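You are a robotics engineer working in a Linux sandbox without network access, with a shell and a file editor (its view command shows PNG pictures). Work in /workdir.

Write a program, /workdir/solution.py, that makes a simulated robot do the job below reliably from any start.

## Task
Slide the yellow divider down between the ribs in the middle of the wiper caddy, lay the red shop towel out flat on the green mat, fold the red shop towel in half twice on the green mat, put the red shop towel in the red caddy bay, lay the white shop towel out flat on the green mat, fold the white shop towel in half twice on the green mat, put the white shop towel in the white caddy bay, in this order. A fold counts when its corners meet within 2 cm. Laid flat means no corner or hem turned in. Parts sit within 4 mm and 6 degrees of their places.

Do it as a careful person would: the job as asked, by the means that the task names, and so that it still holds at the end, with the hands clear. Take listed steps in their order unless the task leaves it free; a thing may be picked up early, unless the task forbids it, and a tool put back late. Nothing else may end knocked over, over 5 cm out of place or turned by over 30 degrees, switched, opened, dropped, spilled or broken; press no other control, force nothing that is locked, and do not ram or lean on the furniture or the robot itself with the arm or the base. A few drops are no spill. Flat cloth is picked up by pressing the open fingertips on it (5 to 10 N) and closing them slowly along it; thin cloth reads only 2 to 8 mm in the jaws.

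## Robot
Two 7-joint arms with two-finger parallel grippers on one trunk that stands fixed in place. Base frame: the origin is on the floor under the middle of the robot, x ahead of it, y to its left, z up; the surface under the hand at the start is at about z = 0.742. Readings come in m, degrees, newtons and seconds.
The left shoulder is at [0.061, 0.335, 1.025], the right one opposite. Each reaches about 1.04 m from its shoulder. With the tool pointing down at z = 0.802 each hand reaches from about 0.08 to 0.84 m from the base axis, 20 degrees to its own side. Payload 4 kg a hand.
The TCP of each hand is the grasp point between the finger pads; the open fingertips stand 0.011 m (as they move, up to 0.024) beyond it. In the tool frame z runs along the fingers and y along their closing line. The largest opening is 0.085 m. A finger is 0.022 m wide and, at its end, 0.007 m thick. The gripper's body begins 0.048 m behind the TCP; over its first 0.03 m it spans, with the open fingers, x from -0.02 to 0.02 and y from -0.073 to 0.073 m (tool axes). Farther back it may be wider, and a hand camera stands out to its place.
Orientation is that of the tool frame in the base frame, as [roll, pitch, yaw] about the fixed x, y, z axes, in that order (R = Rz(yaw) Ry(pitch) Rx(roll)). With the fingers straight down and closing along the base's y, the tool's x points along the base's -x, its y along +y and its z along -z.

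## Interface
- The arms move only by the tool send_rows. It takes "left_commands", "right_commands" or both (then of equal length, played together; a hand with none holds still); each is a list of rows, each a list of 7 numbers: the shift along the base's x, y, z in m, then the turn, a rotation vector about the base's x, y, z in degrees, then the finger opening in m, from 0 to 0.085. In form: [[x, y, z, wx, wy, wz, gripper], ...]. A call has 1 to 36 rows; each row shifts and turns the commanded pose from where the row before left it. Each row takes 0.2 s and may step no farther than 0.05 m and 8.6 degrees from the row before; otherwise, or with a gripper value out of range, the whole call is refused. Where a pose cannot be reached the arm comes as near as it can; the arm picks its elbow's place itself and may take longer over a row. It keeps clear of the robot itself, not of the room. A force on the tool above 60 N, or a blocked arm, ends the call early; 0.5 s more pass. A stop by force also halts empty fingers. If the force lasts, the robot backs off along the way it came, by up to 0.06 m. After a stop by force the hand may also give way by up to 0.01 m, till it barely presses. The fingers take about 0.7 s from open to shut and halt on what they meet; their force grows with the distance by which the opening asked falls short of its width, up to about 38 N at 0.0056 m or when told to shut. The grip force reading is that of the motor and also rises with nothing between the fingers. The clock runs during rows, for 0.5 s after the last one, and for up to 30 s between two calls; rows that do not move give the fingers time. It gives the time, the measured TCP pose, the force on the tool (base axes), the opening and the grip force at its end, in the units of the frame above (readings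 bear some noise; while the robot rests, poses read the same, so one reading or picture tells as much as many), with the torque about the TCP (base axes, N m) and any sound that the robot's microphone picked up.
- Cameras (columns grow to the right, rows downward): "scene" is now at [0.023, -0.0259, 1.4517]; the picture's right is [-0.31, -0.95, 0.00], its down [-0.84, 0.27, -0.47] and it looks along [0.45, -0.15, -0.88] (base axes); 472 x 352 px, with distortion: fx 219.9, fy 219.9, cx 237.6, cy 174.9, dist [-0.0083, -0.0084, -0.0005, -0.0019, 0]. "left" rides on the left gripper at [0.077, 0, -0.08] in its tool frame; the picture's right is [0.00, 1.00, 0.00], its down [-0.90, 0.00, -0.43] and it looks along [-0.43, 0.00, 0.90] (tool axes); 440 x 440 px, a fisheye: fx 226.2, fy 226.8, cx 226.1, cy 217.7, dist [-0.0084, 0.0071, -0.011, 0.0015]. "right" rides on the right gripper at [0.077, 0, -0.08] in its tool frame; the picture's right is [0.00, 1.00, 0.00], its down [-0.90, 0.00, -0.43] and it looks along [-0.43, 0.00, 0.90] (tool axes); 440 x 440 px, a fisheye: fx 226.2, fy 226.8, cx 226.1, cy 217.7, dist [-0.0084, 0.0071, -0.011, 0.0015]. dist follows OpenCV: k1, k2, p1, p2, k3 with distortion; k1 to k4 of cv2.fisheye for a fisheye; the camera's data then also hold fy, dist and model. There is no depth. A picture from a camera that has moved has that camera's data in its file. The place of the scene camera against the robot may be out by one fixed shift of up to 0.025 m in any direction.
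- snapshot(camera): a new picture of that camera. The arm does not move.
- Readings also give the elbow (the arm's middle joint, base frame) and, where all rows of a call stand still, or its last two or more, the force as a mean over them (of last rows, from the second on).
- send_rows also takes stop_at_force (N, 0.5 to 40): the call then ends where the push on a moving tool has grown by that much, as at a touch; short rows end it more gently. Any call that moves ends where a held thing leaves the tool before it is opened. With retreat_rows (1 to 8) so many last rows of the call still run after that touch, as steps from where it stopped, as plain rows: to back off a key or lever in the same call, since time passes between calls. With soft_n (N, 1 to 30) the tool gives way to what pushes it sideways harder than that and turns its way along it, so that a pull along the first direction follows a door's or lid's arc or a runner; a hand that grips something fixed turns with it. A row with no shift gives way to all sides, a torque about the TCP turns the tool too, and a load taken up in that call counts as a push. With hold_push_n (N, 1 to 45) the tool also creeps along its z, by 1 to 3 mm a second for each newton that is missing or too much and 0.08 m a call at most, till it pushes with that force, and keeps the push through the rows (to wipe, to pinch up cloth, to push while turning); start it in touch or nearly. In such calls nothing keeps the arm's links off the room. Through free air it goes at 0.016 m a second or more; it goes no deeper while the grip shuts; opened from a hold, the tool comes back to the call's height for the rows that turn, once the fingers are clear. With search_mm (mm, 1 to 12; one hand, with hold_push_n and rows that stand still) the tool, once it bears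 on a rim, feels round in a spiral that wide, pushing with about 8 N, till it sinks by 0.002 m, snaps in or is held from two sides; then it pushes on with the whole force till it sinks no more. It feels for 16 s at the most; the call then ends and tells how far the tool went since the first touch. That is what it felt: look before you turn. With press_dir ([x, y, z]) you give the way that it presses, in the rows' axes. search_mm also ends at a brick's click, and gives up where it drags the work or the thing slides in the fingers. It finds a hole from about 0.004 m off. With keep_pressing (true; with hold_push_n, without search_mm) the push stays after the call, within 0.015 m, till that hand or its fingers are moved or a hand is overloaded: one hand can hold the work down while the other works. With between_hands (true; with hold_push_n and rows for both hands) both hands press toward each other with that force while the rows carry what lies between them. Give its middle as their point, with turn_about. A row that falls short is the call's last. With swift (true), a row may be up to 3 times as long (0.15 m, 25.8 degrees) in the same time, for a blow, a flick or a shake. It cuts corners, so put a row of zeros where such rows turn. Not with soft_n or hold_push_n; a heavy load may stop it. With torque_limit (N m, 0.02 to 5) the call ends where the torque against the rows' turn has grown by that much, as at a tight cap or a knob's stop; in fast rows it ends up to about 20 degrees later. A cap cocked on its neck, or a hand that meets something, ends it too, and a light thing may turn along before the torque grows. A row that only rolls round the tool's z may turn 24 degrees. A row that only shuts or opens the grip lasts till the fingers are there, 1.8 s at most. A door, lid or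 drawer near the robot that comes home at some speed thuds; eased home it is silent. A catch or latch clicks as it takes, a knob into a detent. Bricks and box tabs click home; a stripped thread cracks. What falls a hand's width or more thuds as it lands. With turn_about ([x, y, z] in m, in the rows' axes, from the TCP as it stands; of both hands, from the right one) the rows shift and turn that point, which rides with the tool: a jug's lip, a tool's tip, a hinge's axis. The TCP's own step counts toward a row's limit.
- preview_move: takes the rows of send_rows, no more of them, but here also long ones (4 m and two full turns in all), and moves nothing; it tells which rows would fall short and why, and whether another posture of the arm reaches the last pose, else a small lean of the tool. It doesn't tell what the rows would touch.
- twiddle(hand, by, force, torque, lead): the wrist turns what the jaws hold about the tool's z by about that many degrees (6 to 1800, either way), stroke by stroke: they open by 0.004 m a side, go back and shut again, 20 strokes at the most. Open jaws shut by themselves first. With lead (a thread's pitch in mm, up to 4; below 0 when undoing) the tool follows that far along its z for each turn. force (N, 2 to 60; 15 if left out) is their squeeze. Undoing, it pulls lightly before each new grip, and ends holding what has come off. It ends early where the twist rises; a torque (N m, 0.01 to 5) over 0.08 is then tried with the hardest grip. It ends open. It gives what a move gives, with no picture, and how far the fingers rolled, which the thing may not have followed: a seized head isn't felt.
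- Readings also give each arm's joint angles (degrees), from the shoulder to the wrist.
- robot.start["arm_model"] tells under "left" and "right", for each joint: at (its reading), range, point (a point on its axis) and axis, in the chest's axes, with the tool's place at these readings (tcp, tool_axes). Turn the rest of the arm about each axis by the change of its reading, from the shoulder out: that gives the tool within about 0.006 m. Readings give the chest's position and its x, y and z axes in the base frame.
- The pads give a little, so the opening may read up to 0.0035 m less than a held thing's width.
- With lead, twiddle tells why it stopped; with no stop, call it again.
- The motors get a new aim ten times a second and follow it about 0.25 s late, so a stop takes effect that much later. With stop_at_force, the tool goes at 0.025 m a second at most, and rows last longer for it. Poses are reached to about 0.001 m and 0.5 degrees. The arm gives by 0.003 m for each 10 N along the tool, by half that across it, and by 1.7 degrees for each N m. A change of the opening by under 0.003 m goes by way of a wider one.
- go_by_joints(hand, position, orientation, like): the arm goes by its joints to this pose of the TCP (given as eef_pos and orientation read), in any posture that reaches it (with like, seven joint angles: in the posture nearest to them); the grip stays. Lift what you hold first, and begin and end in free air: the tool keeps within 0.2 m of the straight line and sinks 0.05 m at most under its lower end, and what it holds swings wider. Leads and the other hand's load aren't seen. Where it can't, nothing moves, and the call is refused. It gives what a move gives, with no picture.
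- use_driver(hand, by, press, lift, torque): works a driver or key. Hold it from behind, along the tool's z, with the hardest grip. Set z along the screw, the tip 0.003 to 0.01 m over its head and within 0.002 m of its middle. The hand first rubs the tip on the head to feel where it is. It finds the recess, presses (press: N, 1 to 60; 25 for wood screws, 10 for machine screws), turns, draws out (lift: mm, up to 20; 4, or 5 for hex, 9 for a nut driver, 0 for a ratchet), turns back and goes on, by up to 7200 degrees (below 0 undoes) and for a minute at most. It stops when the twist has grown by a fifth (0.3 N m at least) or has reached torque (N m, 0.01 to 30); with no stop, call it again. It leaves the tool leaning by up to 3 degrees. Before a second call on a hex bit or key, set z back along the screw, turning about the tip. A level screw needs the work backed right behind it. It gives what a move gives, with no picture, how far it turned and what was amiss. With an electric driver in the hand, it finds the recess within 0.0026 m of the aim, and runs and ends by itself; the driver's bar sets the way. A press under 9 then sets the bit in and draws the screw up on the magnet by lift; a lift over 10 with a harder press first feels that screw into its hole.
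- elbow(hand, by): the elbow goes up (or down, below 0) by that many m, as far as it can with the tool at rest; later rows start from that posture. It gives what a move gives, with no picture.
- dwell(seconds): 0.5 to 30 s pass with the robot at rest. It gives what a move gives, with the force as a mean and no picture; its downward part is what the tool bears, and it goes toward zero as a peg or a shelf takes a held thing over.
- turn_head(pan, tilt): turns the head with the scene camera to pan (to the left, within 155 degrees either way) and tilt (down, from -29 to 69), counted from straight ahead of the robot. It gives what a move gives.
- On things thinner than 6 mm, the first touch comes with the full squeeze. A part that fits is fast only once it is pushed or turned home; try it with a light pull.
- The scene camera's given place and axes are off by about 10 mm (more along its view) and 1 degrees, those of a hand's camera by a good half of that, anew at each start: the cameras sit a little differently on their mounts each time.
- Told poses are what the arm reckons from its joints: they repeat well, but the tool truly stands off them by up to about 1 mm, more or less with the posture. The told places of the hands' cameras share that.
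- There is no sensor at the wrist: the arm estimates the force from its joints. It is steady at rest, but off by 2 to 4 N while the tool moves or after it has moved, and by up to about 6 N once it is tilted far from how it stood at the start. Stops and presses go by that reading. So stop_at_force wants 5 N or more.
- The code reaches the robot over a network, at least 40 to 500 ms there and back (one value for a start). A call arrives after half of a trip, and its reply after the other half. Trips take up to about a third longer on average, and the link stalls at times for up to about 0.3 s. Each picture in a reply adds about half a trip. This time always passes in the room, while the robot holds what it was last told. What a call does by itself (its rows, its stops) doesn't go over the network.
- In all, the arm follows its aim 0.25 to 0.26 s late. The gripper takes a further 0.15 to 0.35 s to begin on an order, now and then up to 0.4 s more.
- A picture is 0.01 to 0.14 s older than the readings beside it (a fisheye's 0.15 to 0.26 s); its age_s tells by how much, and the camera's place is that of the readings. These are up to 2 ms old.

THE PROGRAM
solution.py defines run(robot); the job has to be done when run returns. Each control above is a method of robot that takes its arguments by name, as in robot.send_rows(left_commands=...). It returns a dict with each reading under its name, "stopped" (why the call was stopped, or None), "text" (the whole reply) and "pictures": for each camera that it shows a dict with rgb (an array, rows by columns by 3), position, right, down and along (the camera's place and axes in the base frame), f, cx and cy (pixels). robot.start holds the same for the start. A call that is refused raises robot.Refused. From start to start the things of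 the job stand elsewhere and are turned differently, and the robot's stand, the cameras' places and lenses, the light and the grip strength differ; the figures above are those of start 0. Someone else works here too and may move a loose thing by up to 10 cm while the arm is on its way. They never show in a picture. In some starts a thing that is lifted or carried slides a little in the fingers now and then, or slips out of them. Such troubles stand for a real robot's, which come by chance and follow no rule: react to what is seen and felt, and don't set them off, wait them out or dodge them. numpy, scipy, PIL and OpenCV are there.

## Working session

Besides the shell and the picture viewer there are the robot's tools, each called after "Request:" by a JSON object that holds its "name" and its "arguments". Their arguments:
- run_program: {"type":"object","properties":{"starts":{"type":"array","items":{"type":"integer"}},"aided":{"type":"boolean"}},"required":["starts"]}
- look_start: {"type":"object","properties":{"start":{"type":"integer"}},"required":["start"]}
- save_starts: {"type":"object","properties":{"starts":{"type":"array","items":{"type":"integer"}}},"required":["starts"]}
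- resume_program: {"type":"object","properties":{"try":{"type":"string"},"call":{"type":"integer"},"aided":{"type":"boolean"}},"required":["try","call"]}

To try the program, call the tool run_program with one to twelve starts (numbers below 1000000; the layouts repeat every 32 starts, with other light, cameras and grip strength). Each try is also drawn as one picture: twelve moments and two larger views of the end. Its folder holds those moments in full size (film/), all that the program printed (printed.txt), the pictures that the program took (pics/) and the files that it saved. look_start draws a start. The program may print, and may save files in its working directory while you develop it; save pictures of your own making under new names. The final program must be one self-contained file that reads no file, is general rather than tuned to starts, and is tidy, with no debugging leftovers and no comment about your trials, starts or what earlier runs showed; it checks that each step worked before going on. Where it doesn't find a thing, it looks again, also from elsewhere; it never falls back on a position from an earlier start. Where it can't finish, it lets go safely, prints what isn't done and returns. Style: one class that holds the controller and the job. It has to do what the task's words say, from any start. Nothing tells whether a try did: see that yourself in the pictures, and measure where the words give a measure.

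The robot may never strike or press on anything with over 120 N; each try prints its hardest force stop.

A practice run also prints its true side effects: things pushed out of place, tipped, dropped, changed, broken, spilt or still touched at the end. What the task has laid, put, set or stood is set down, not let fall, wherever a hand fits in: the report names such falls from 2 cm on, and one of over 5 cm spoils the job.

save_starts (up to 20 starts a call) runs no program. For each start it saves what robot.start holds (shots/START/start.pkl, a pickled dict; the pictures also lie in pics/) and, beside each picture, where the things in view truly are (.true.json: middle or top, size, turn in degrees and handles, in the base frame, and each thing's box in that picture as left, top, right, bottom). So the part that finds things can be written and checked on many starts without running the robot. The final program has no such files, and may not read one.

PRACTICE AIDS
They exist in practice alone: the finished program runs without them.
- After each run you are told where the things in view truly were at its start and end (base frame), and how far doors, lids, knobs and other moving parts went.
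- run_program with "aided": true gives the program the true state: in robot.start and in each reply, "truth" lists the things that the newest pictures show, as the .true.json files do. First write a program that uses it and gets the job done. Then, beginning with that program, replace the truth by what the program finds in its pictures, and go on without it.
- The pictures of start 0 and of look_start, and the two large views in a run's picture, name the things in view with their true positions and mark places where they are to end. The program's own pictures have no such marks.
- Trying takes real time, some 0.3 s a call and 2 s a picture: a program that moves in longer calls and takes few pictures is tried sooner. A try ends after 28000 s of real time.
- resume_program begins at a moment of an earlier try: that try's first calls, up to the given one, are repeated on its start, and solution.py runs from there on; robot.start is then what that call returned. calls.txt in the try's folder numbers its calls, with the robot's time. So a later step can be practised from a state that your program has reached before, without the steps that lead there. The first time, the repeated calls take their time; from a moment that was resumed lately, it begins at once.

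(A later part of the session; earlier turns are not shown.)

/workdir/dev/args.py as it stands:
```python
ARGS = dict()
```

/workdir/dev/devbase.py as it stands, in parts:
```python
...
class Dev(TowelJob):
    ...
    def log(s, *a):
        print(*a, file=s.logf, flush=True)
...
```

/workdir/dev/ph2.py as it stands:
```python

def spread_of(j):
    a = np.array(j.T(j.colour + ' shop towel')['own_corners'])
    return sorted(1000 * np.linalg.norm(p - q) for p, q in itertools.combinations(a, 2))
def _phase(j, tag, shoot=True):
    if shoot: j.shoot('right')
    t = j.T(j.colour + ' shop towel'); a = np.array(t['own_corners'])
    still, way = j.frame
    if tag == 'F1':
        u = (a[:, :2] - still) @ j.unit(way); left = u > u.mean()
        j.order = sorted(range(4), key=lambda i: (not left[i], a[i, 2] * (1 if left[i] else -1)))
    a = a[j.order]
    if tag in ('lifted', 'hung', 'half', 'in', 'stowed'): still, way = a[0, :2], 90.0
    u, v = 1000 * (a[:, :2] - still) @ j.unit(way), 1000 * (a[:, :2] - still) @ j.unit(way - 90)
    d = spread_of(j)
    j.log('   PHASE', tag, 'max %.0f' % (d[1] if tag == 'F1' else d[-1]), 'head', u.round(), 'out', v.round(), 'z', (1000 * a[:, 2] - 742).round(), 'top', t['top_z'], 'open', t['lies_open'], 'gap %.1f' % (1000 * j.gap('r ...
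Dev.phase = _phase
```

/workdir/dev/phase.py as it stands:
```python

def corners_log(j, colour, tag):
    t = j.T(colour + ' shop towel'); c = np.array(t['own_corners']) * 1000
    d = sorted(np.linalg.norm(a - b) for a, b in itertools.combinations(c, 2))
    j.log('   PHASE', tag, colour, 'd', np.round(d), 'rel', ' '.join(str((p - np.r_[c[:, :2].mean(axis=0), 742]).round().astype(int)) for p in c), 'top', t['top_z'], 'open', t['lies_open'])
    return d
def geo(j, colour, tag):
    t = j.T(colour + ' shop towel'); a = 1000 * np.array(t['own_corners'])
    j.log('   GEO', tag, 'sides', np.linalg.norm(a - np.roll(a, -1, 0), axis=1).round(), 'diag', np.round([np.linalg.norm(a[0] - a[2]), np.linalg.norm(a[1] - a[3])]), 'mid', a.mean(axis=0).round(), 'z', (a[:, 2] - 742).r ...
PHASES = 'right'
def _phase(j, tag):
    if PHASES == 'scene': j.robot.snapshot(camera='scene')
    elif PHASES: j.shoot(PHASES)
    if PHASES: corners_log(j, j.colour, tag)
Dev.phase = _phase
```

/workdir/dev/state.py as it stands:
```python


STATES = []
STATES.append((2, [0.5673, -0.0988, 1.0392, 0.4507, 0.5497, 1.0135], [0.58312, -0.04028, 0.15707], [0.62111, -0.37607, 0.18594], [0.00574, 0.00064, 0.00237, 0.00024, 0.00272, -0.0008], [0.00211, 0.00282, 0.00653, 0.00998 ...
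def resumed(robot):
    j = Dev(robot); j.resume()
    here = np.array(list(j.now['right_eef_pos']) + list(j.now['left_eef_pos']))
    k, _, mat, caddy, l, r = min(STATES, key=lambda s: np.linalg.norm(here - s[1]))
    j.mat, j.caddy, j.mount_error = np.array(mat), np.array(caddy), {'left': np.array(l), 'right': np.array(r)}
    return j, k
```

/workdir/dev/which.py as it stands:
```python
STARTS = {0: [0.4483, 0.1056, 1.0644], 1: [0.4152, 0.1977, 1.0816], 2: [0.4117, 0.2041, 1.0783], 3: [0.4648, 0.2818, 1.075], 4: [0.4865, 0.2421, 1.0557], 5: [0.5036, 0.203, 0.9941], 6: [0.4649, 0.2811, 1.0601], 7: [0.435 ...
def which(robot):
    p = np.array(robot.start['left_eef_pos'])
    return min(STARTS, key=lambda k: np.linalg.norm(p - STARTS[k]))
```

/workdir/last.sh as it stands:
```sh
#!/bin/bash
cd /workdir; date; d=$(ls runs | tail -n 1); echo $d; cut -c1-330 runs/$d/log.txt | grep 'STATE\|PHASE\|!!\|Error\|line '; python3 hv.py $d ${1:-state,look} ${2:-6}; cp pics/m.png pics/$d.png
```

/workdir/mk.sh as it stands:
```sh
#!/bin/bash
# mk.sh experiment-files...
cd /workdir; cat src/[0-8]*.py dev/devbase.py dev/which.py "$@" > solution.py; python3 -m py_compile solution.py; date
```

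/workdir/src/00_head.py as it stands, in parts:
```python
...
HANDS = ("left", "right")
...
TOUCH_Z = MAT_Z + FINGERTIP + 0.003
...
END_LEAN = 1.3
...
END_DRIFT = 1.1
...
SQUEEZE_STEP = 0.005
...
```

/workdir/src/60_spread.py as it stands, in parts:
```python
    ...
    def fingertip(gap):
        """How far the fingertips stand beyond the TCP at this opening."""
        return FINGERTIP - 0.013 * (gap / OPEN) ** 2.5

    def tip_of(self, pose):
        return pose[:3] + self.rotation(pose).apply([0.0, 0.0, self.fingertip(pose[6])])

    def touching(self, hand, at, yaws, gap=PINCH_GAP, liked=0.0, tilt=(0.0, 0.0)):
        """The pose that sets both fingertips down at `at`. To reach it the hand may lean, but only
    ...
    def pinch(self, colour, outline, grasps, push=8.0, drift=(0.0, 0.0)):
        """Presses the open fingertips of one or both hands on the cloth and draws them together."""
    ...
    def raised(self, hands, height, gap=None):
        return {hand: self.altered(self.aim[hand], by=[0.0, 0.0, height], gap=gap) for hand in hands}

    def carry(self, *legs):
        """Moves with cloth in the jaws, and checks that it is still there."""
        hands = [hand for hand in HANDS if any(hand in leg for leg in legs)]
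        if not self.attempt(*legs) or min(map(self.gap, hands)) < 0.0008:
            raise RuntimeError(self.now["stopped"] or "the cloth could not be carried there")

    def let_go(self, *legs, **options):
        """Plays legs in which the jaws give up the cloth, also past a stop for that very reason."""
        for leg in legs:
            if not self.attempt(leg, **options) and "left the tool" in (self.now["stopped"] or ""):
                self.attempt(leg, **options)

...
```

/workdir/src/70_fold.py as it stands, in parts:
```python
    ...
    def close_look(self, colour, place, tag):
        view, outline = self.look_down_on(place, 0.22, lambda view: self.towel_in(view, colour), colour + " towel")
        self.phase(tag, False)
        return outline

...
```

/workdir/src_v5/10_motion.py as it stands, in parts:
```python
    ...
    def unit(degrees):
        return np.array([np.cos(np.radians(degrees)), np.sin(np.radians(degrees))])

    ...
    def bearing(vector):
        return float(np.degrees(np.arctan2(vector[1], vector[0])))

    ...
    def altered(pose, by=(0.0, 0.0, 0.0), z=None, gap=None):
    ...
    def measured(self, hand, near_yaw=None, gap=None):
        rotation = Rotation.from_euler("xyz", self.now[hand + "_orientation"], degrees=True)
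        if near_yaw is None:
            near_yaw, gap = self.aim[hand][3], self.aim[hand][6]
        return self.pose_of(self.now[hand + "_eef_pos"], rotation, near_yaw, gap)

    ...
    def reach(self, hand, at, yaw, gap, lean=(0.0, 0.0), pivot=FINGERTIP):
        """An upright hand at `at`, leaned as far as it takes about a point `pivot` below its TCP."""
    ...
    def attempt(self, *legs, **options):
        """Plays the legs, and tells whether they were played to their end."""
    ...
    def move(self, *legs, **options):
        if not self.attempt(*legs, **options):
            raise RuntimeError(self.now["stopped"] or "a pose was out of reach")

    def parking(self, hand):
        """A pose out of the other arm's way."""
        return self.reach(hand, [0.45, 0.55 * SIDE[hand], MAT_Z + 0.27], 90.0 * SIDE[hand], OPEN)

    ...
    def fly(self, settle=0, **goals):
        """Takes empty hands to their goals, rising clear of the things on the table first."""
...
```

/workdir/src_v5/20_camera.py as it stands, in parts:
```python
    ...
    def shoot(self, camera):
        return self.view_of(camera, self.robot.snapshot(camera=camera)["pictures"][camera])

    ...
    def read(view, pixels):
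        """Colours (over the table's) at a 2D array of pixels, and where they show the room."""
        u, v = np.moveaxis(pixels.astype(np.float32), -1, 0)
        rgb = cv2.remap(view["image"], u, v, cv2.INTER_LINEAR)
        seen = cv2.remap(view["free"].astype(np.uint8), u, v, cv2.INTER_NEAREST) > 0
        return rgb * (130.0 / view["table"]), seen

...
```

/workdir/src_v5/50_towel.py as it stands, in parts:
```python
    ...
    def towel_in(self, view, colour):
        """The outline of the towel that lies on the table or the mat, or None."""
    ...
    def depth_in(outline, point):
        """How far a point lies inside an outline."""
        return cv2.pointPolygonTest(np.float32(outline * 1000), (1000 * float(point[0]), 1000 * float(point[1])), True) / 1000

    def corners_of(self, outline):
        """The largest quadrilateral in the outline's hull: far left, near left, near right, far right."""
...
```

```bash
cd /workdir; for r in 033 034 035 036 037 038 039 040 041; do d=$(ls -d runs/${r}_* | head -1); echo "== $d"; grep 'STATE\|PHASE' $d/log.txt | cut -c1-220; done; ls dev pics | tr '\n' ' '
```

```text
== runs/033_start2
  STATE before 0.045 6 0.013 0.005 long [ 147. -148. -148.  148.] across [73. 63. 62. 70.] len01 296 len32 296 gaps 45.2 44.8
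  STATE closed long [ 134. -139. -133.  128.] across [76. 64. 64. 73.] len01 273 len32 261 gaps 8.8 9.5
  STATE before 0.045 10 0.013 0.005 long [ 146. -148. -146.  144.] across [71. 63. 62. 69.] len01 295 len32 290 gaps 45.2 45.5
  STATE closed long [ 132. -139. -134.  127.] across [76. 64. 66. 74.] len01 270 len32 261 gaps 8.8 9.5
  STATE before 0.045 14 0.013 0.005 long [ 142. -150. -146.  141.] across [73. 61. 62. 70.] len01 292 len32 287 gaps 45.2 44.5
  STATE closed long [ 124. -142. -134.  124.] across [78. 63. 66. 73.] len01 266 len32 258 gaps 9.5 11.5
  STATE before 0.045 10 0.005 0.005 long [ 135. -152. -145.  139.] across [74. 61. 64. 66.] len01 288 len32 284 gaps 44.5 45.2
  STATE closed long [ 114. -147. -133.  119.] across [82. 52. 66. 72.] len01 262 len32 252 gaps 8.8 9.2
== runs/034_start2
  STATE pinched head [ 119. -120. -117.  119.] out [  9. -11. -10.   6.] z [-2. -2. -2. -0.] max 240 sp 116 gaps 2.0 2.9
  STATE 40 head [ 108. -117. -110.  107.] out [ 10. -14.  -7.   7.] z [-37. -37. -37. -35.] max 226 sp 119 gaps 2.0 2.9
  STATE 90 head [ 66. -77. -73.  66.] out [ 10. -14.  -7.   6.] z [-86. -86. -86. -85.] max 145 sp 119 gaps 2.0 2.9
  STATE 150 head [ 10.  -4. -13.  21.] out [  7. -22.  -7.   2.] z [-121. -130. -118. -114.] max 38 sp 119 gaps 2.0 2.9
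  STATE hanging head [  6.  -4. -11.  14.] out [  7. -22.  -7.  -0.] z [-121. -130. -117. -116.] max 32 sp 121 gaps 2.0 2.9
  STATE laid head [-117. -127. -117.  -92.] out [  7. -21.  -4.   6.] z [-9. -9. -9. -9.] max 44 sp 121 gaps 2.0 2.9
  STATE released head [-145. -156. -146. -121.] out [  7. -21.  -5.   6.] z [-45. -45. -45. -45.] max 44 sp 123 gaps 21.2 21.2
   PHASE F2 red d [12. 19. 24. 27. 30. 44.] rel [ 3 10  1] [ 14 -18   1] [ 4 -2  1] [-21   9   1] top 0.765 open 0.28
== runs/035_start2
STATE {'gap': 0.058, 'push': 11.0, 'insets': (0.022, 0.018), 'shift': (-0.003, -0.003), 'stages': (0.04, 0.025, 0.012), 'splay': 6.0}
  STATE down head [ 154. -143. -143.  153.] out [13. 12. 10.  9.] z [-3. -3. -2. -1.] max 297 b 58.2 sp 101 gaps 59.2 58.9
  STATE gap 0.04 head [ 145. -135. -133.  144.] out [15. 15. 13.  9.] z [-3. -3. -2. -1.] max 280 b 56.8 sp 98 gaps 38.9 38.3
  STATE gap 0.025 head [ 137. -127. -125.  136.] out [15. 16. 14. 10.] z [-3. -3. -2. -1.] max 264 b 57.1 sp 98 gaps 23.6 24.5
  STATE gap 0.012 head [ 135. -124. -121.  134.] out [18. 13. 12. 11.] z [-3. -3. -2. -1.] max 259 b 57.6 sp 98 gaps 12.8 11.5
  STATE pinched head [ 134. -126. -120.  132.] out [22. 10. 11. 16.] z [-3. -3. -2. -2.] max 260 b 58.1 sp 98 gaps 10.1 2.3
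  STATE 30 head [ 126. -121. -116.  125.] out [26.  5.  5. 20.] z [-28. -28. -27. -27.] max 248 b 58.7 sp 100 gaps 10.1 2.3
  STATE hanging head [ 17. -20. -12.  12.] out [ 11. -19.  10.  13.] z [-142. -142. -121. -135.] max 48 b 88.1 sp 105 gaps 10.1 2.3
  STATE half head [-71. -96. -80. -69.] out [  9. -17.   8.  13.] z [-89. -84. -87. -89.] max 41 b 89.5 sp 105 gaps 10.1 2.3
  STATE laid head [-113. -136. -120. -111.] out [  7. -19.   5.  11.] z [-10.  -0.  -7. -10.] max 40 b 89.9 sp 104 gaps 10.1 2.3
   PHASE F2 red d [ 4.  6. 10. 32. 37. 41.] rel [-7  6  1] [ 17 -20  10] [-1  5  3] [-9 10  1] top 0.771 open 0.27
== runs/036_start2
STATE closed gap 10.4 g 24
  STATE lifted 0.058 0.006 11 0.013 long [ 122. -131. -102.  109.] across [ 93.  86. 100. 105.] inner 253 outer 210 gap 10.1 g 23
  STATE restored long [ 141. -152. -134.  148.] across [81. 72. 94. 80.] inner 293 outer 281 gap 85.1 g 0
STATE closed gap 10.1 g 31
  STATE lifted 0.058 0.004 11 0.013 long [ 117. -138. -100.  117.] across [ 94.  84. 114. 103.] inner 255 outer 217 gap 9.5 g 28
  STATE restored long [ 136. -153. -124.  145.] across [ 84.  73. 105.  87.] inner 289 outer 268 gap 85.1 g 0
STATE closed gap 2.9 g 18
  STATE lifted 0.058 0.0 11 0.013 long [ 108. -115.  -87.   90.] across [ 99.  94. 117. 115.] inner 222 outer 178 gap 2.9 g 18
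  STATE restored long [ 148. -121. -109.  142.] across [ 83.  92. 109. 100.] inner 269 outer 252 gap 84.8 g 0
STATE closed gap 2.3 g 17
  STATE lifted 0.058 0.0 11 0.003 long [126. -98. -86. 106.] across [ 97. 104. 120. 120.] inner 224 outer 192 gap 2.3 g 16
  STATE restored long [ 142. -125. -118.  143.] across [ 87.  91. 106. 103.] inner 267 outer 261 gap 85.1 g 0
STATE closed gap 5.9 g 5
  STATE lifted 0.075 0.0 11 0.013 long [102. -70. -58.  87.] across [106. 109. 121. 124.] inner 173 outer 144 gap 2.3 g 42
  STATE restored long [132. -94. -84. 127.] across [ 95. 105. 120. 112.] inner 226 outer 211 gap 85.1 g 0
STATE closed gap 9.2 g 18
  STATE lifted 0.058 0.008 11 0.013 long [110. -75. -64.  77.] across [106. 112. 125. 129.] inner 184 outer 141 gap 8.5 g 15
  STATE restored long [ 125. -108. -105.  111.] across [ 98. 102. 115. 118.] inner 233 outer 216 gap 85.1 g 0
== runs/037_start2
STATE {'gap': 0.056, 'push': 11.0, 'insets': (0.013, 0.018), 'shift': (0.002, 0.0), 'plain': True}
  STATE down head [ 148. -148. -148.  149.] out [ 3. -4. -7.  2.] z [-2. -2. -1. -0.] max 297 b 58.8 sp 117 gaps 57.2 57.2
STATE closed 0.0023 32.2 0.0056 5.4
  STATE pinched head [ 124. -129. -119.  119.] out [ 13. -12.  -8.  12.] z [-2. -2. -2. -1.] max 254 b 58.9 sp 114 gaps 2.3 5.6
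  STATE hanging head [  9. -18. -18.  14.] out [ 16. -18.  -6.  15.] z [-133. -136. -117. -119.] max 48 b 90.3 sp 121 gaps 2.0 2.0
  STATE half head [-78. -81. -67. -42.] out [ 12. -20.  -7.  20.] z [-91. -89. -90. -91.] max 56 b 89.8 sp 122 gaps 2.0 2.0
  STATE laid head [-122. -126. -114.  -84.] out [ 12. -20.  -7.  21.] z [-11.  -7. -10. -11.] max 59 b 89.9 sp 122 gaps 2.0 2.3
   PHASE F2 red d [21. 21. 34. 38. 39. 59.] rel [10 11  1] [ 16 -22   4] [ 1 -8  2] [-27  19   1] top 0.773 open 0.28
== runs/038_start2
STATE {'margin': 0.009, 'gap': 0.056, 'push': 8.0, 'insets': (-0.003, 0.018), 'plain': True}
   PHASE F1 red d [ 11.  26. 285. 296. 297. 308.] rel [-133   78    1] [117 -82   1] [127 -87   1] [-110   91    2] top 0.777 open 0.51
  STATE down head [ 160. -137. -148.  149.] out [-40. -19. -17. -16.] z [-1. -1. -1. -0.] max 309 b 53.4 sp 144 gaps 56.9 56.9
STATE closed 0.0013 41.8 0.0032 41.6
  STATE pinched head [ 153. -134. -124.  119.] out [-59. -25.  -6. -11.] z [-2. -2. -2. -1.] max 289 b 52.9 sp 140 gaps 1.3 3.2
  STATE hanging head [ 40. -32. -26.  -3.] out [-75. -93. -22. -16.] z [-142. -142. -131. -121.] max 85 b 90.1 sp 146 gaps 1.3 2.3
  STATE half head [ -56. -113.  -82.  -46.] out [-75. -74. -23. -12.] z [-90. -90. -90. -90.] max 91 b 89.5 sp 148 gaps 1.3 2.3
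  STATE laid head [-102. -144. -123.  -91.] out [-75. -77. -27. -12.] z [-9. -8. -9. -9.] max 83 b 89.9 sp 148 gaps 1.3 2.3
   PHASE F2 red d [37. 43. 51. 54. 64. 82.] rel [-15 -28   1] [ 28 -28   1] [10 20  1] [-24  35   1] top 0.774 open 0.3
== runs/039_start2
  STATE down long [ 146. -151. -149.  146.] across [78. 66. 62. 76.] tips [(np.float64(-2.4), np.float64(71.7)), (np.float64(-0.4), np.float64(-45.0))] rot [array([239.8,   0. ,   0.2]), array([-300.1,   -0.3,   -0.5])] 
  STATE gap 0.04 long [ 136. -146. -143.  136.] across [80. 64. 63. 76.] tips [(np.float64(-3.7), np.float64(71.5)), (np.float64(-1.8), np.float64(-44.9))] rot [array([239.7,  -0.4,   0.1]), array([-300.1,   -0.5,   -0.4
  STATE gap 0.025 long [ 129. -139. -136.  128.] across [82. 64. 63. 78.] tips [(np.float64(-3.5), np.float64(71.1)), (np.float64(-0.8), np.float64(-44.5))] rot [array([239.6,  -0.3,   0.4]), array([-300. ,   -0.2,   -0.
  STATE gap 0.012 long [ 123. -136. -128.  122.] across [83. 64. 62. 78.] tips [(np.float64(-4.5), np.float64(71.2)), (np.float64(-1.7), np.float64(-45.0))] rot [array([239.7,  -0.5,   0.3]), array([-300.5,   -0.4,   -0.
  STATE gap 0.0 long [ 122. -136. -122.  115.] across [81. 57. 58. 80.] tips [(np.float64(-5.3), np.float64(70.9)), (np.float64(-1.0), np.float64(-45.8))] rot [array([239.6,  -0.5,   0.3]), array([-300.2,   -0.2,   -0.5]
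== runs/040_start2
STATE {}
STATE along 58.425243045485566 59.36535000318892 [0.1454 0.292  0.1433 0.2943]
  STATE pinched head [  -7. -261. -258.   -6.] out [  1. -15. -10.   2.] z [1. 1. 1. 2.] max 255 tip [-203.  -26.    4.] gaps 3.6 2.0
  STATE top head [  -4. -143. -168.   -3.] out [  0. -30. -14.   1.] z [ 1. 24. 54.  2.] max 173 tip [-124.  -18.   78.] gaps 3.6 2.0
  STATE laid head [  0. -98. -86.   2.] out [ -1. -18. -15.   0.] z [ 1. 13. 12.  2.] max 103 tip [-40. -14.  15.] gaps 3.6 2.0
  STATE opened head [   0. -102.  -93.    2.] out [ -1. -21. -17.   0.] z [ 1. 13. 10.  2.] max 107 tip [-40. -14.  22.] gaps 30.4 30.4
  STATE drawn head [   0. -102.  -93.    2.] out [ -1. -21. -17.   0.] z [ 1. 13. 10.  2.] max 107 tip [-10. -14.  27.] gaps 30.4 30.4
  STATE out head [   0. -102.  -93.    2.] out [ -1. -21. -17.   0.] z [ 1. 13. 10.  2.] max 107 tip [  9. -14.  50.] gaps 30.4 30.4
   PHASE F2 red d [  2.  10.  95.  97. 105. 107.] rel [-37  32   1] [ 41 -37  13] [ 35 -29  10] [-38  34   2] top 0.774 open 0.22
== runs/041_start2
STATE {}
STATE along 58.425243045485566 59.36535000318892 [0.1454 0.292  0.1433 0.2943]
  STATE pinched head [ -13. -289. -294.  -13.] out [ -1. -23. -24.  -0.] z [1. 1. 1. 2.] max 282 tip [-260.  -79.    2.] gaps 2.3
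  STATE top head [ -13. -207. -191.  -13.] out [ -1. -33. -16.  -0.] z [ 1. 62. 83.  2.] max 206 tip [-158.  -77.   79.] gaps 2.3
  STATE laid head [-13. -40. -15. -13.] out [ -1. -10.  -5.  -0.] z [1. 8. 8. 3.] max 29 tip [-40. -71.  15.] gaps 2.3
  STATE opened head [-13. -30. -13. -13.] out [ -1. -10.  -4.  -0.] z [1. 8. 4. 3.] max 21 tip [-39. -71.  25.] gaps 40.3
  STATE drawn head [-13. -30. -13. -13.] out [-1. -9. -4.  1.] z [1. 8. 3. 3.] max 20 tip [ -9. -71.  29.] gaps 40.3
  STATE out head [-13. -30. -13. -13.] out [-1. -9. -4.  1.] z [1. 8. 3. 3.] max 20 tip [ 10. -70.  67.] gaps 40.3
   PHASE F2 red d [ 3.  3.  5. 18. 20. 20.] rel [-3  4  1] [  8 -11   8] [-4  2  3] [-1  6  3] top 0.77 open 0.26
dev: args.py b1.py cam.py colors.py corn.py devbase.py e1.py e10.py e11.py e12.py e13.py e14.py e15.py e16.py e17.py e18.py e19.py e2.py e20.py e21.py e22.py e23.py e24.py e25.py e26.py e27.py e28.py e29.py e3.py e30.py e31.py e32.py e33.py e4.py e5.py e6.py e7.py e8.py e9.py f2lib.py lib0.py off.py p1.py ph2.py phase.py reach.py scoop.py state.py which.py  pics: 043_start2.png 044_start2.png 045_start2.png 046_start2.png 048_start2.png 049_start2.png 050_start2.png 051_start2.png 052_start2.png all_scene0.png all_scene1.png m.png m1.png z0.png 
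```

```bash
cd /workdir; cat dev/e32.py; cat hv.py | head -40; cat > dev/e34.py <<'EOF'
def squeeze2(self, grasps, push, drifts):
    width = max(pose[6] for pose in grasps.values())
    for settle in (4, 1, 1):
        gap = max(map(self.gap, grasps))
        legs = [{**self.raised(grasps, 0.0, gap), "rows": settle}]
        for left in np.linspace(gap, 0.0, max(int(gap / SQUEEZE_STEP), 1) + 1)[1:]:
            legs.append({hand: self.altered(self.aim[hand], gap=left, by=np.r_[np.multiply(drifts[hand], (gap - left) / width), self.fingertip(left) - self.fingertip(gap)]) for hand in grasps})
        if self.attempt(*legs, hold_push_n=push, press_dir=[0.0, 0.0, -1.0]) or max(map(self.gap, grasps)) < 0.012:
            break
    eased = {hand: self.altered(self.aim[hand], z=self.measured(hand)[2] + 0.001, gap=0.0) for hand in grasps}
    self.let_go({**eased, "rows": 2})
    for _ in range(2):
        weak = [hand for hand in grasps if self.now[hand + "_grasp_force"] < 13]
        if weak:
            self.attempt({hand: self.altered(eased[hand], gap=self.gap(hand) + 0.0032) for hand in weak},
                         {**{hand: eased[hand] for hand in weak}, "rows": 3})
    for hand in grasps:
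        self.aim[hand][6] = 0.0
Dev.squeeze = squeeze2

def fold2(j, colour, outline, gap=0.04, beyond=0.006, aside=0.018, qin=0.014, qover=0.022, qlean=40.0, apex=0.085, tilt=20.0, aim=0.0, loose=0.012, push=10.0):
    still, far_near, near, corner = j.corners_of(outline)
    way = j.bearing(still - corner)
    heading, out = j.unit(way), j.unit(way - 90)
    j.frame = still, way
    edge = corner - aside * out
    edge -= j.depth_in(outline, edge) * heading
    spine = near + qin * heading
    spine -= j.depth_in(outline, spine + 0.01 * heading) * out
    grasps = {'right': j.touching('right', edge + (gap / 2 - beyond) * heading, [way - 270], gap, tilt=-END_LEAN * heading),
              'left': j.touching('left', spine + (qover - gap / 2) * out, [way], gap, liked=qlean)}
    j.log('  STATE grasps', grasps)
    j.pinch(colour, outline, grasps, push, {'right': END_DRIFT * (gap / 2 - 0.003) * heading, 'left': 0.8 * (gap / 2 - 0.003) * out})
    j.phase('pinched'); j.shoot('left')
    start = {h: j.tip_of(j.aim[h])[:2] for h in HANDS}
    end = {'right': still - aside * out + (aim + beyond - gap) * heading}
    end['left'] = end['right'] + ((start['left'] - start['right']) @ out) * out + (gap - beyond - qin - 0.005) * heading
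    def pose(share, height, t, g=0.0, farther=0.0, hands=HANDS):
        p = {}
        for h in hands:
            at = start[h] + share * (end[h] - start[h]) + farther * heading
            if h == 'right': p[h] = j.reach(h, [*at, TOUCH_Z + height], way - 270, g, t * tilt * heading)
            else: p[h] = j.reach(h, [*at, TOUCH_Z + height + 0.006 + 0.1 * height], way, g, qlean * heading - min(10.0, 400 * height + 10 * share) * out)
        return p
    j.carry({**pose(0.04, 0.025, 0), "step": 0.01}, {**pose(0.2, 0.7 * apex, 0), "step": 0.015}, {"rows": 1})
    j.phase('top')
    j.carry({**pose(0.45, apex, 0.15), "step": 0.015}, {**pose(0.62, 0.9 * apex, 0.5), "step": 0.015}, {**pose(0.85, 0.55 * apex, 0.85), "step": 0.015},
            {**pose(1.0, 0.008, 1.0), "step": 0.01})
    j.phase('laid'); j.shoot('left')
    j.let_go({**pose(1.0, 0.008, 1.0, 0.02, hands=['left']), 'rows': 3, 'ramp': True}, {**pose(1.0, 0.05, 1.0, 0.02, 0.05, hands=['left']), 'step': 0.012}, {**pose(1.0, 0.12, 1.0, 0.02, 0.15, hands=['left'])})
    j.phase('qfree')
    R = ['right']
    j.let_go({**pose(1.0, 0.008, 1.0, loose, hands=R), "rows": 2, "ramp": True}, {**pose(1.0, 0.01, 1.0, loose, 0.02, hands=R), "step": 0.005})
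    j.phase('sliding')
    j.let_go({**pose(1.0, 0.01, 1.0, loose, 0.045, hands=R), "step": 0.005}, {**pose(1.0, 0.05, 1.0, loose, 0.06, hands=R), "step": 0.01})
    return j.close_look(colour, still - 0.05 * (heading + out), 'F2')

def run(robot):
    j, k = resumed(robot)
    j.colour = colour = 'red'
    try:
        o = j.towel_in(j.shoot('right'), colour)
        c = j.corners_of(o); j.frame = c[0], j.bearing(c[0] - c[3]); j.phase('F1', False)
        o = fold2(j, colour, o, **ARGS)
    except Exception:
        j.log(traceback.format_exc())
EOF
echo "ARGS = dict()" > dev/args.py; ./mk.sh dev/state.py dev/phase.py dev/ph2.py dev/e34.py dev/args.py
```

```text
G = globals()
def run(robot):
    j, k = resumed(robot)
    j.colour = colour = 'red'
    G.update(ARGS)
    try:
        o = j.towel_in(j.shoot('right'), colour)
        c = j.corners_of(o); j.frame = c[0], j.bearing(c[0] - c[3]); j.phase('F1', False)
        o = j.fold_again(colour, o)
        j.stow(colour, o)
    except Exception:
        j.log(traceback.format_exc())
# hv.py run_dir pattern cols [crop] : contact sheet of the saved hand views
import sys; sys.path.insert(0,'/workdir/dev')
from off import *
d,pat,cols=sys.argv[1],sys.argv[2],int(sys.argv[3])
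ims=[];lab=[]
for f in sorted(glob.glob(f'/workdir/runs/{d}/v*.pkl')):
    if not any(p in f for p in pat.split(',')): continue
    v=pickle.load(open(f,'rb')); im=np.asarray(v['rgb'])
    if 'look' in f: im=cv2.resize(im[0:300,70:370],(380,380),interpolation=cv2.INTER_CUBIC)
    else: im=im[60:440,30:410]
    ims.append(im); lab.append(f.split('/v')[-1][:4])
sheet(ims,cols,labels=lab)
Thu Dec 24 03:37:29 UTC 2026
```

Request:
{"name": "resume_program", "arguments": {"try": "042_start2", "call": 113, "aided": true}}

```text
start 2: the program ran to its end; ended at 326 s after 25 calls; force stops 0; side effects: none; picture: runs/053_start2/film.png
truly, at the start (base frame, m): yellow divider middle [0.848, -0.038, 0.774], turned -89.0 degrees; red shop towel middle [0.525, 0.362, 0.754], its own corners [[0.45, 0.425, 0.747], [0.475, 0.34, 0.766], [0.622, 0.301, 0.741], [0.58, 0.447, 0.741]], 27% lying open; green mat top [0.583, -0.04, 0.742], turned -90.0 degrees; red caddy bay top [0.72, -0.375, 0.744], turned -90.0 degrees; white shop towel middle [0.758, 0.326, 0.751], its own corners [[0.697, 0.214, 0.742], [0.844, 0.247, 0.741], [0.828, 0.402, 0.74], [0.708, 0.394, 0.759]], 33% lying open; white caddy bay top [0.52, -0.375, 0.744], turned -90.0 degrees; wiper caddy middle [0.62, -0.375, 0.762], turned -90.0 degrees
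truly, at the end (base frame, m): yellow divider middle [0.848, -0.038, 0.774], turned -89.0 degrees; red shop towel middle [0.555, 0.082, 0.748], its own corners [[0.618, 0.132, 0.743], [0.62, 0.082, 0.747], [0.632, 0.116, 0.746], [0.621, 0.131, 0.743]], 22% lying open; green mat top [0.583, -0.04, 0.742], turned -90.0 degrees; red caddy bay top [0.72, -0.375, 0.744], turned -90.0 degrees; white shop towel middle [0.758, 0.326, 0.751], its own corners [[0.701, 0.207, 0.741], [0.844, 0.247, 0.741], [0.828, 0.402, 0.74], [0.707, 0.394, 0.76]], 34% lying open; white caddy bay top [0.52, -0.375, 0.744], turned -90.0 degrees; divider rest middle [0.848, -0.038, 0.751], turned -89.0 degrees; wiper caddy middle [0.62, -0.375, 0.762], turned -90.0 degrees
```

```bash
cd /workdir; ./last.sh phase,fold2,look 5
```

```text
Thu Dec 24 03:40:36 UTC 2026
053_start2
   PHASE F1 max 4 head [   5.    4. -294. -293.] out [-3.  1. -0.  1.] z [1. 1. 1. 1.] top 0.758 open 0.51 gap 84.8
  STATE grasps {'right': array([   0.5995,   -0.173 ,    0.767 , -180.107 ,   -0.0024,   -1.3   ,    0.04  ]), 'left': array([ 0.4772, -0.1509,  0.769 , 89.893 ,  0.0728, 38.9999,  0.04  ])}
   PHASE pinched max 269 head [   3.    2. -266. -266.] out [-2.  3. -4.  3.] z [1. 1. 0. 5.] top 0.762 open 0.46 gap 2.3
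   PHASE top max 228 head [   1.   -0. -218. -219.] out [-0.  5. -6.  1.] z [ 1.  1. 55. 60.] top 0.819 open 0.4 gap 2.3
   PHASE laid max 46 head [ 10.   8. -35. -33.] out [ 2.  6. -5.  2.] z [ 1.  2.  7. 13.] top 0.769 open 0.2 gap 2.3
   PHASE qfree max 46 head [ 10.   8. -35. -33.] out [ 2.  6. -5.  2.] z [ 1.  2.  7. 13.] top 0.775 open 0.21 gap 2.3
   PHASE sliding max 46 head [ 21.  20. -23. -18.] out [-0.  4. -6.  1.] z [ 1.  1. 12. 16.] top 0.773 open 0.21 gap 12.4
   PHASE F2 max 50 head [ 22.  21. -28.   6.] out [-0.  3.  2. 14.] z [1. 1. 5. 4.] top 0.777 open 0.22 gap 85.1
```

View /workdir/pics/m.png

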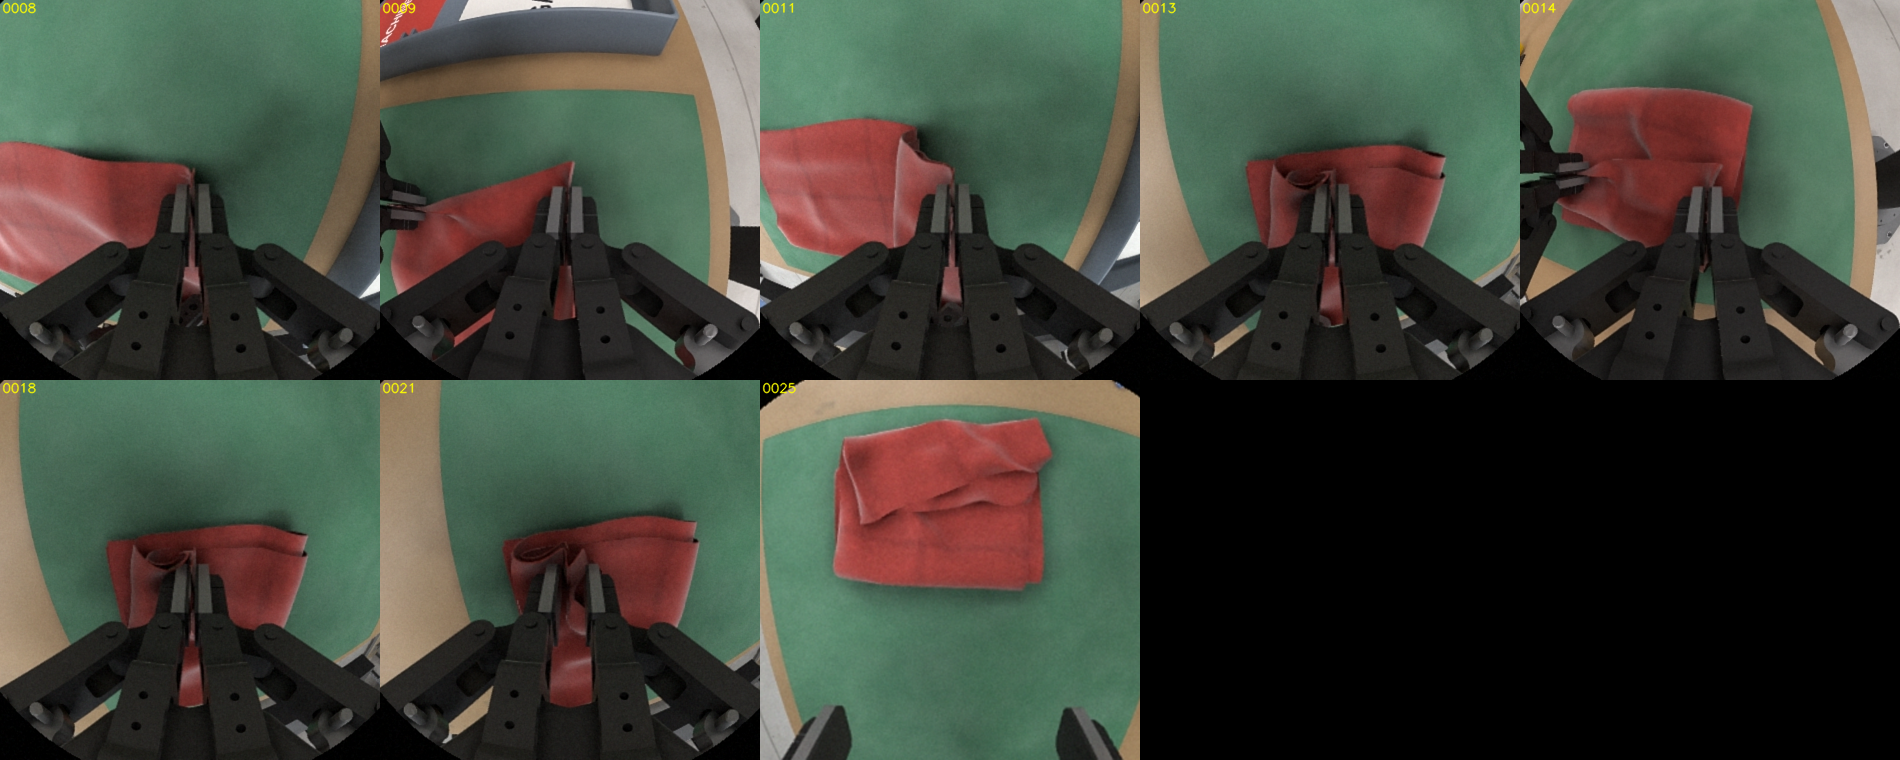

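```bash
cd /workdir; python3 - <<'EOF'
s=open('dev/e34.py').read()
a=s.index('def fold2'); b=s.index('def run')
new='''def fold2(j, colour, outline, gap=0.032, beyond=0.006, aside=0.018, qin=0.016, qlean=21.0, apex=0.075, tilt=30.0, aim=0.0, loose=0.03, push=10.0, low=0.01):
    still, far_near, near, corner = j.corners_of(outline)
    way = j.bearing(still - corner)
    heading, out = j.unit(way), j.unit(way - 90)
    j.frame = still, way
    edges = {'right': corner - aside * out, 'left': near + qin * out}
    yaws = {'right': way - 270, 'left': way - 90}
    grasps = {}
    for h in HANDS:
        edges[h] = edges[h] - j.depth_in(outline, edges[h]) * heading
        grasps[h] = j.touching(h, edges[h] + (gap / 2 - beyond) * heading, [yaws[h]], gap, liked=-qlean * (h == 'left'), tilt=-END_LEAN * heading)
    j.log('  STATE grasps', grasps)
    j.pinch(colour, outline, grasps, push, {h: END_DRIFT * (gap / 2 - 0.003) * heading for h in HANDS})
    j.phase('pinched'); j.shoot('left')
    start = {h: j.tip_of(j.aim[h])[:2] for h in HANDS}
    travel = still - aside * out + (aim + beyond - gap) * heading - start['right']
    def pose(share, height, t, g=0.0, farther=0.0, hands=HANDS):
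        p = {}
        for h in hands:
            at = start[h] + share * travel + farther * heading
            p[h] = j.reach(h, [*at, TOUCH_Z + height + 0.004 * (h == 'left')], yaws[h], g, t * tilt * heading - qlean * out * (h == 'left'))
        return p
    j.carry({**pose(0.04, 0.025, 0), "step": 0.01}, {**pose(0.2, 0.7 * apex, 0), "step": 0.015}, {"rows": 1})
    j.phase('top')
    j.carry({**pose(0.45, apex, 0.3), "step": 0.015}, {**pose(0.62, 0.85 * apex, 0.6), "step": 0.015}, {**pose(0.85, 0.45 * apex, 0.9), "step": 0.015},
            {**pose(1.0, low, 1.0), "step": 0.01})
    j.phase('laid'); j.shoot('left')
    j.let_go({**pose(1.0, low + 0.008, 1.0, loose), "rows": 4, "ramp": True})
    j.phase('opened')
    j.let_go({**pose(1.0, low + 0.012, 1.0, loose, 0.03), "step": 0.008})
    j.phase('sliding')
    j.let_go({**pose(1.0, 0.062, 0.7, loose, 0.045), "step": 0.01})
    j.move(j.raised(HANDS, 0.06)); j.fly(left=j.parking('left'))
    return j.close_look(colour, still - 0.05 * (heading + out), 'F2')

'''
open('dev/e35.py','w').write(s[:a]+new+s[b:])
EOF
./mk.sh dev/state.py dev/phase.py dev/ph2.py dev/e35.py dev/args.py
```

```text
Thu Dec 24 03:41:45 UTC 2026
```

Request:
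{"name": "resume_program", "arguments": {"try": "042_start2", "call": 113, "aided": true}}

```text
start 2: the program ran to its end; ended at 321 s after 22 calls; force stops 0; side effects: none; picture: runs/054_start2/film.png
truly, at the start (base frame, m): yellow divider middle [0.848, -0.038, 0.774], turned -89.0 degrees; red shop towel middle [0.525, 0.362, 0.754], its own corners [[0.45, 0.425, 0.747], [0.475, 0.34, 0.766], [0.622, 0.301, 0.741], [0.58, 0.447, 0.741]], 27% lying open; green mat top [0.583, -0.04, 0.742], turned -90.0 degrees; red caddy bay top [0.72, -0.375, 0.744], turned -90.0 degrees; white shop towel middle [0.758, 0.326, 0.751], its own corners [[0.697, 0.214, 0.742], [0.844, 0.247, 0.741], [0.828, 0.402, 0.74], [0.708, 0.394, 0.759]], 33% lying open; white caddy bay top [0.52, -0.375, 0.744], turned -90.0 degrees; wiper caddy middle [0.62, -0.375, 0.762], turned -90.0 degrees
truly, at the end (base frame, m): yellow divider middle [0.848, -0.038, 0.774], turned -89.0 degrees; red shop towel middle [0.535, 0.049, 0.748], its own corners [[0.62, 0.11, 0.743], [0.601, 0.061, 0.746], [0.626, 0.093, 0.746], [0.625, 0.11, 0.744]], 26% lying open; green mat top [0.583, -0.04, 0.742], turned -90.0 degrees; red caddy bay top [0.72, -0.375, 0.744], turned -90.0 degrees; white shop towel middle [0.758, 0.326, 0.751], its own corners [[0.701, 0.207, 0.741], [0.844, 0.247, 0.741], [0.828, 0.402, 0.74], [0.707, 0.394, 0.76]], 34% lying open; white caddy bay top [0.52, -0.375, 0.744], turned -90.0 degrees; divider rest middle [0.848, -0.038, 0.751], turned -89.0 degrees; wiper caddy middle [0.62, -0.375, 0.762], turned -90.0 degrees
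```

```bash
cd /workdir; ./last.sh phase,fold2,look 5
```

```text
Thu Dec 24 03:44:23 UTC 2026
054_start2
   PHASE F1 max 4 head [   5.    4. -294. -293.] out [-3.  1. -0.  1.] z [1. 1. 1. 1.] top 0.758 open 0.51 gap 84.8
  STATE grasps {'left': array([  0.4923,  -0.1768,   0.7703,  -0.1096, -21.0024,  -1.2598,   0.032 ]), 'right': array([   0.5995,   -0.177 ,    0.7679, -180.1096,   -0.0025,   -1.3   ,    0.032 ])}
   PHASE pinched max 287 head [  -1.   -2. -288. -273.] out [-8. -4. -1.  7.] z [ 1.  1.  1. 10.] top 0.766 open 0.48 gap 1.6
   PHASE top max 288 head [  -1.   -2. -286. -223.] out [ -8.  -3. -33.   3.] z [ 1.  1. 33. 59.] top 0.809 open 0.42 gap 1.6
   PHASE laid max 54 head [ -1.  -0. -50. -22.] out [ -3.   3. -16.   2.] z [ 1.  2.  6. 25.] top 0.771 open 0.26 gap 1.6
   PHASE opened max 54 head [ -1.  -1. -51. -17.] out [ -1.   5. -16.   7.] z [1. 2. 5. 4.] top 0.774 open 0.27 gap 30.1
   PHASE sliding max 55 head [ -0.  -0. -49. -17.] out [  2.   7. -17.   8.] z [1. 2. 4. 4.] top 0.77 open 0.26 gap 30.1
   PHASE F2 max 55 head [ -0.  -0. -49. -17.] out [  2.   7. -17.   8.] z [1. 2. 4. 4.] top 0.77 open 0.26 gap 84.8
```

View /workdir/pics/m.png

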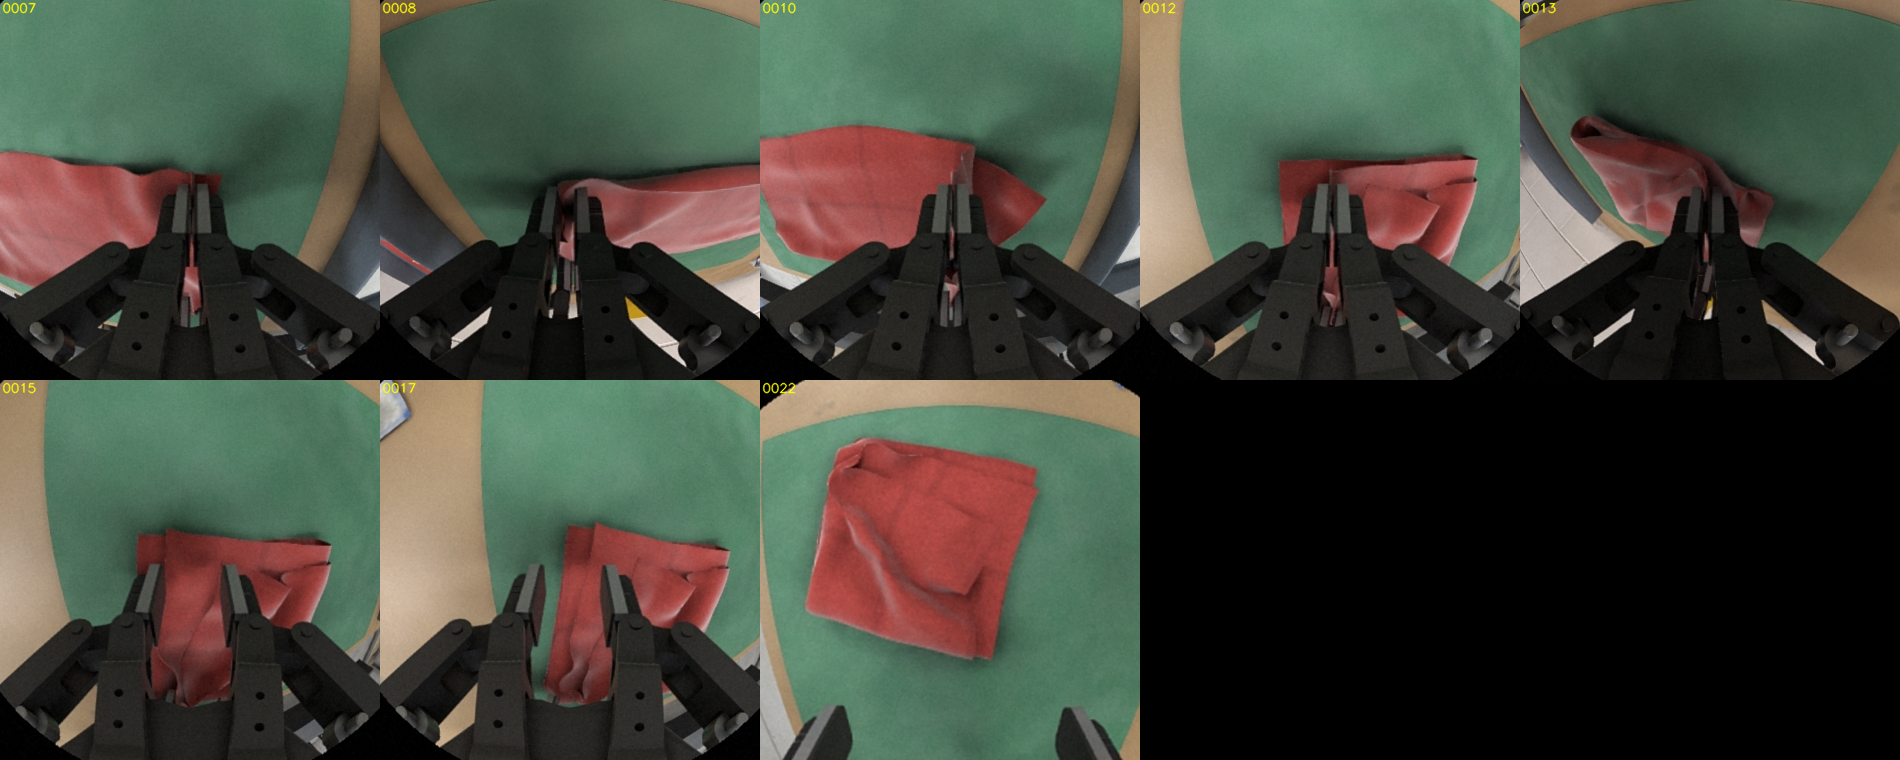

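```bash
cd /workdir; sed -i "s/'gap %.1f' % (1000 \* j.gap('right'))/'gap %.1f %.1f' % (1000 * j.gap('left'), 1000 * j.gap('right'))/" dev/ph2.py; echo "ARGS = dict(gap=0.046, qin=0.024, aside=0.02, push=11.0, aim=0.003)" > dev/args.py; ./mk.sh dev/state.py dev/phase.py dev/ph2.py dev/e35.py dev/args.py
```

```text
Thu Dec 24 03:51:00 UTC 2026
```

Request:
{"name": "resume_program", "arguments": {"try": "042_start2", "call": 113, "aided": true}}

```text
start 2: the program ran to its end; ended at 327 s after 25 calls; force stops 0; side effects: none; picture: runs/055_start2/film.png
truly, at the start (base frame, m): yellow divider middle [0.848, -0.038, 0.774], turned -89.0 degrees; red shop towel middle [0.525, 0.362, 0.754], its own corners [[0.45, 0.425, 0.747], [0.475, 0.34, 0.766], [0.622, 0.301, 0.741], [0.58, 0.447, 0.741]], 27% lying open; green mat top [0.583, -0.04, 0.742], turned -90.0 degrees; red caddy bay top [0.72, -0.375, 0.744], turned -90.0 degrees; white shop towel middle [0.758, 0.326, 0.751], its own corners [[0.697, 0.214, 0.742], [0.844, 0.247, 0.741], [0.828, 0.402, 0.74], [0.708, 0.394, 0.759]], 33% lying open; white caddy bay top [0.52, -0.375, 0.744], turned -90.0 degrees; wiper caddy middle [0.62, -0.375, 0.762], turned -90.0 degrees
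truly, at the end (base frame, m): yellow divider middle [0.848, -0.038, 0.774], turned -89.0 degrees; red shop towel middle [0.545, 0.032, 0.748], its own corners [[0.602, 0.109, 0.743], [0.615, 0.078, 0.759], [0.619, 0.094, 0.759], [0.606, 0.109, 0.743]], 26% lying open; green mat top [0.583, -0.04, 0.742], turned -90.0 degrees; red caddy bay top [0.72, -0.375, 0.744], turned -90.0 degrees; white shop towel middle [0.758, 0.326, 0.751], its own corners [[0.701, 0.207, 0.741], [0.844, 0.247, 0.741], [0.828, 0.402, 0.74], [0.707, 0.394, 0.76]], 34% lying open; white caddy bay top [0.52, -0.375, 0.744], turned -90.0 degrees; divider rest middle [0.848, -0.038, 0.751], turned -89.0 degrees; wiper caddy middle [0.62, -0.375, 0.762], turned -90.0 degrees
```

```bash
cd /workdir; ./last.sh phase,fold2,look 5
```

```text
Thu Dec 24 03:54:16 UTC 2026
055_start2
   PHASE F1 max 4 head [   5.    4. -294. -293.] out [-3.  1. -0.  1.] z [1. 1. 1. 1.] top 0.758 open 0.51 gap 84.8 84.8
  STATE grasps {'left': array([  0.5009,  -0.1754,   0.7687,  -0.1111, -21.0025,  -1.2593,   0.046 ]), 'right': array([   0.5975,   -0.1698,    0.7662, -180.1111,   -0.0025,   -1.3   ,    0.046 ])}
   PHASE pinched max 258 head [  -4.   -6. -261. -261.] out [-14. -10.   1.   3.] z [1. 1. 1. 3.] top 0.771 open 0.44 gap 2.9 3.6
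   PHASE top max 217 head [  -4.   -6. -214. -215.] out [-14. -10.  -2.   1.] z [ 1.  1. 48. 51.] top 0.816 open 0.38 gap 2.3 3.6
   PHASE laid max 40 head [ -1.  -1. -37. -36.] out [-16. -12.  -3.  -1.] z [ 1.  1.  9. 13.] top 0.78 open 0.26 gap 2.3 3.6
   PHASE opened max 41 head [ -1.  -1. -35. -29.] out [-16. -12.  -2.   2.] z [ 1.  1. 18. 20.] top 0.783 open 0.26 gap 29.5 30.4
   PHASE sliding max 37 head [ -1.  -1. -32. -16.] out [-16. -12.  -2.   1.] z [ 1.  1. 16. 17.] top 0.769 open 0.26 gap 29.5 30.4
   PHASE F2 max 37 head [ -1.  -1. -32. -16.] out [-16. -12.  -3.   1.] z [ 1.  1. 17. 17.] top 0.769 open 0.26 gap 85.1 85.1
```

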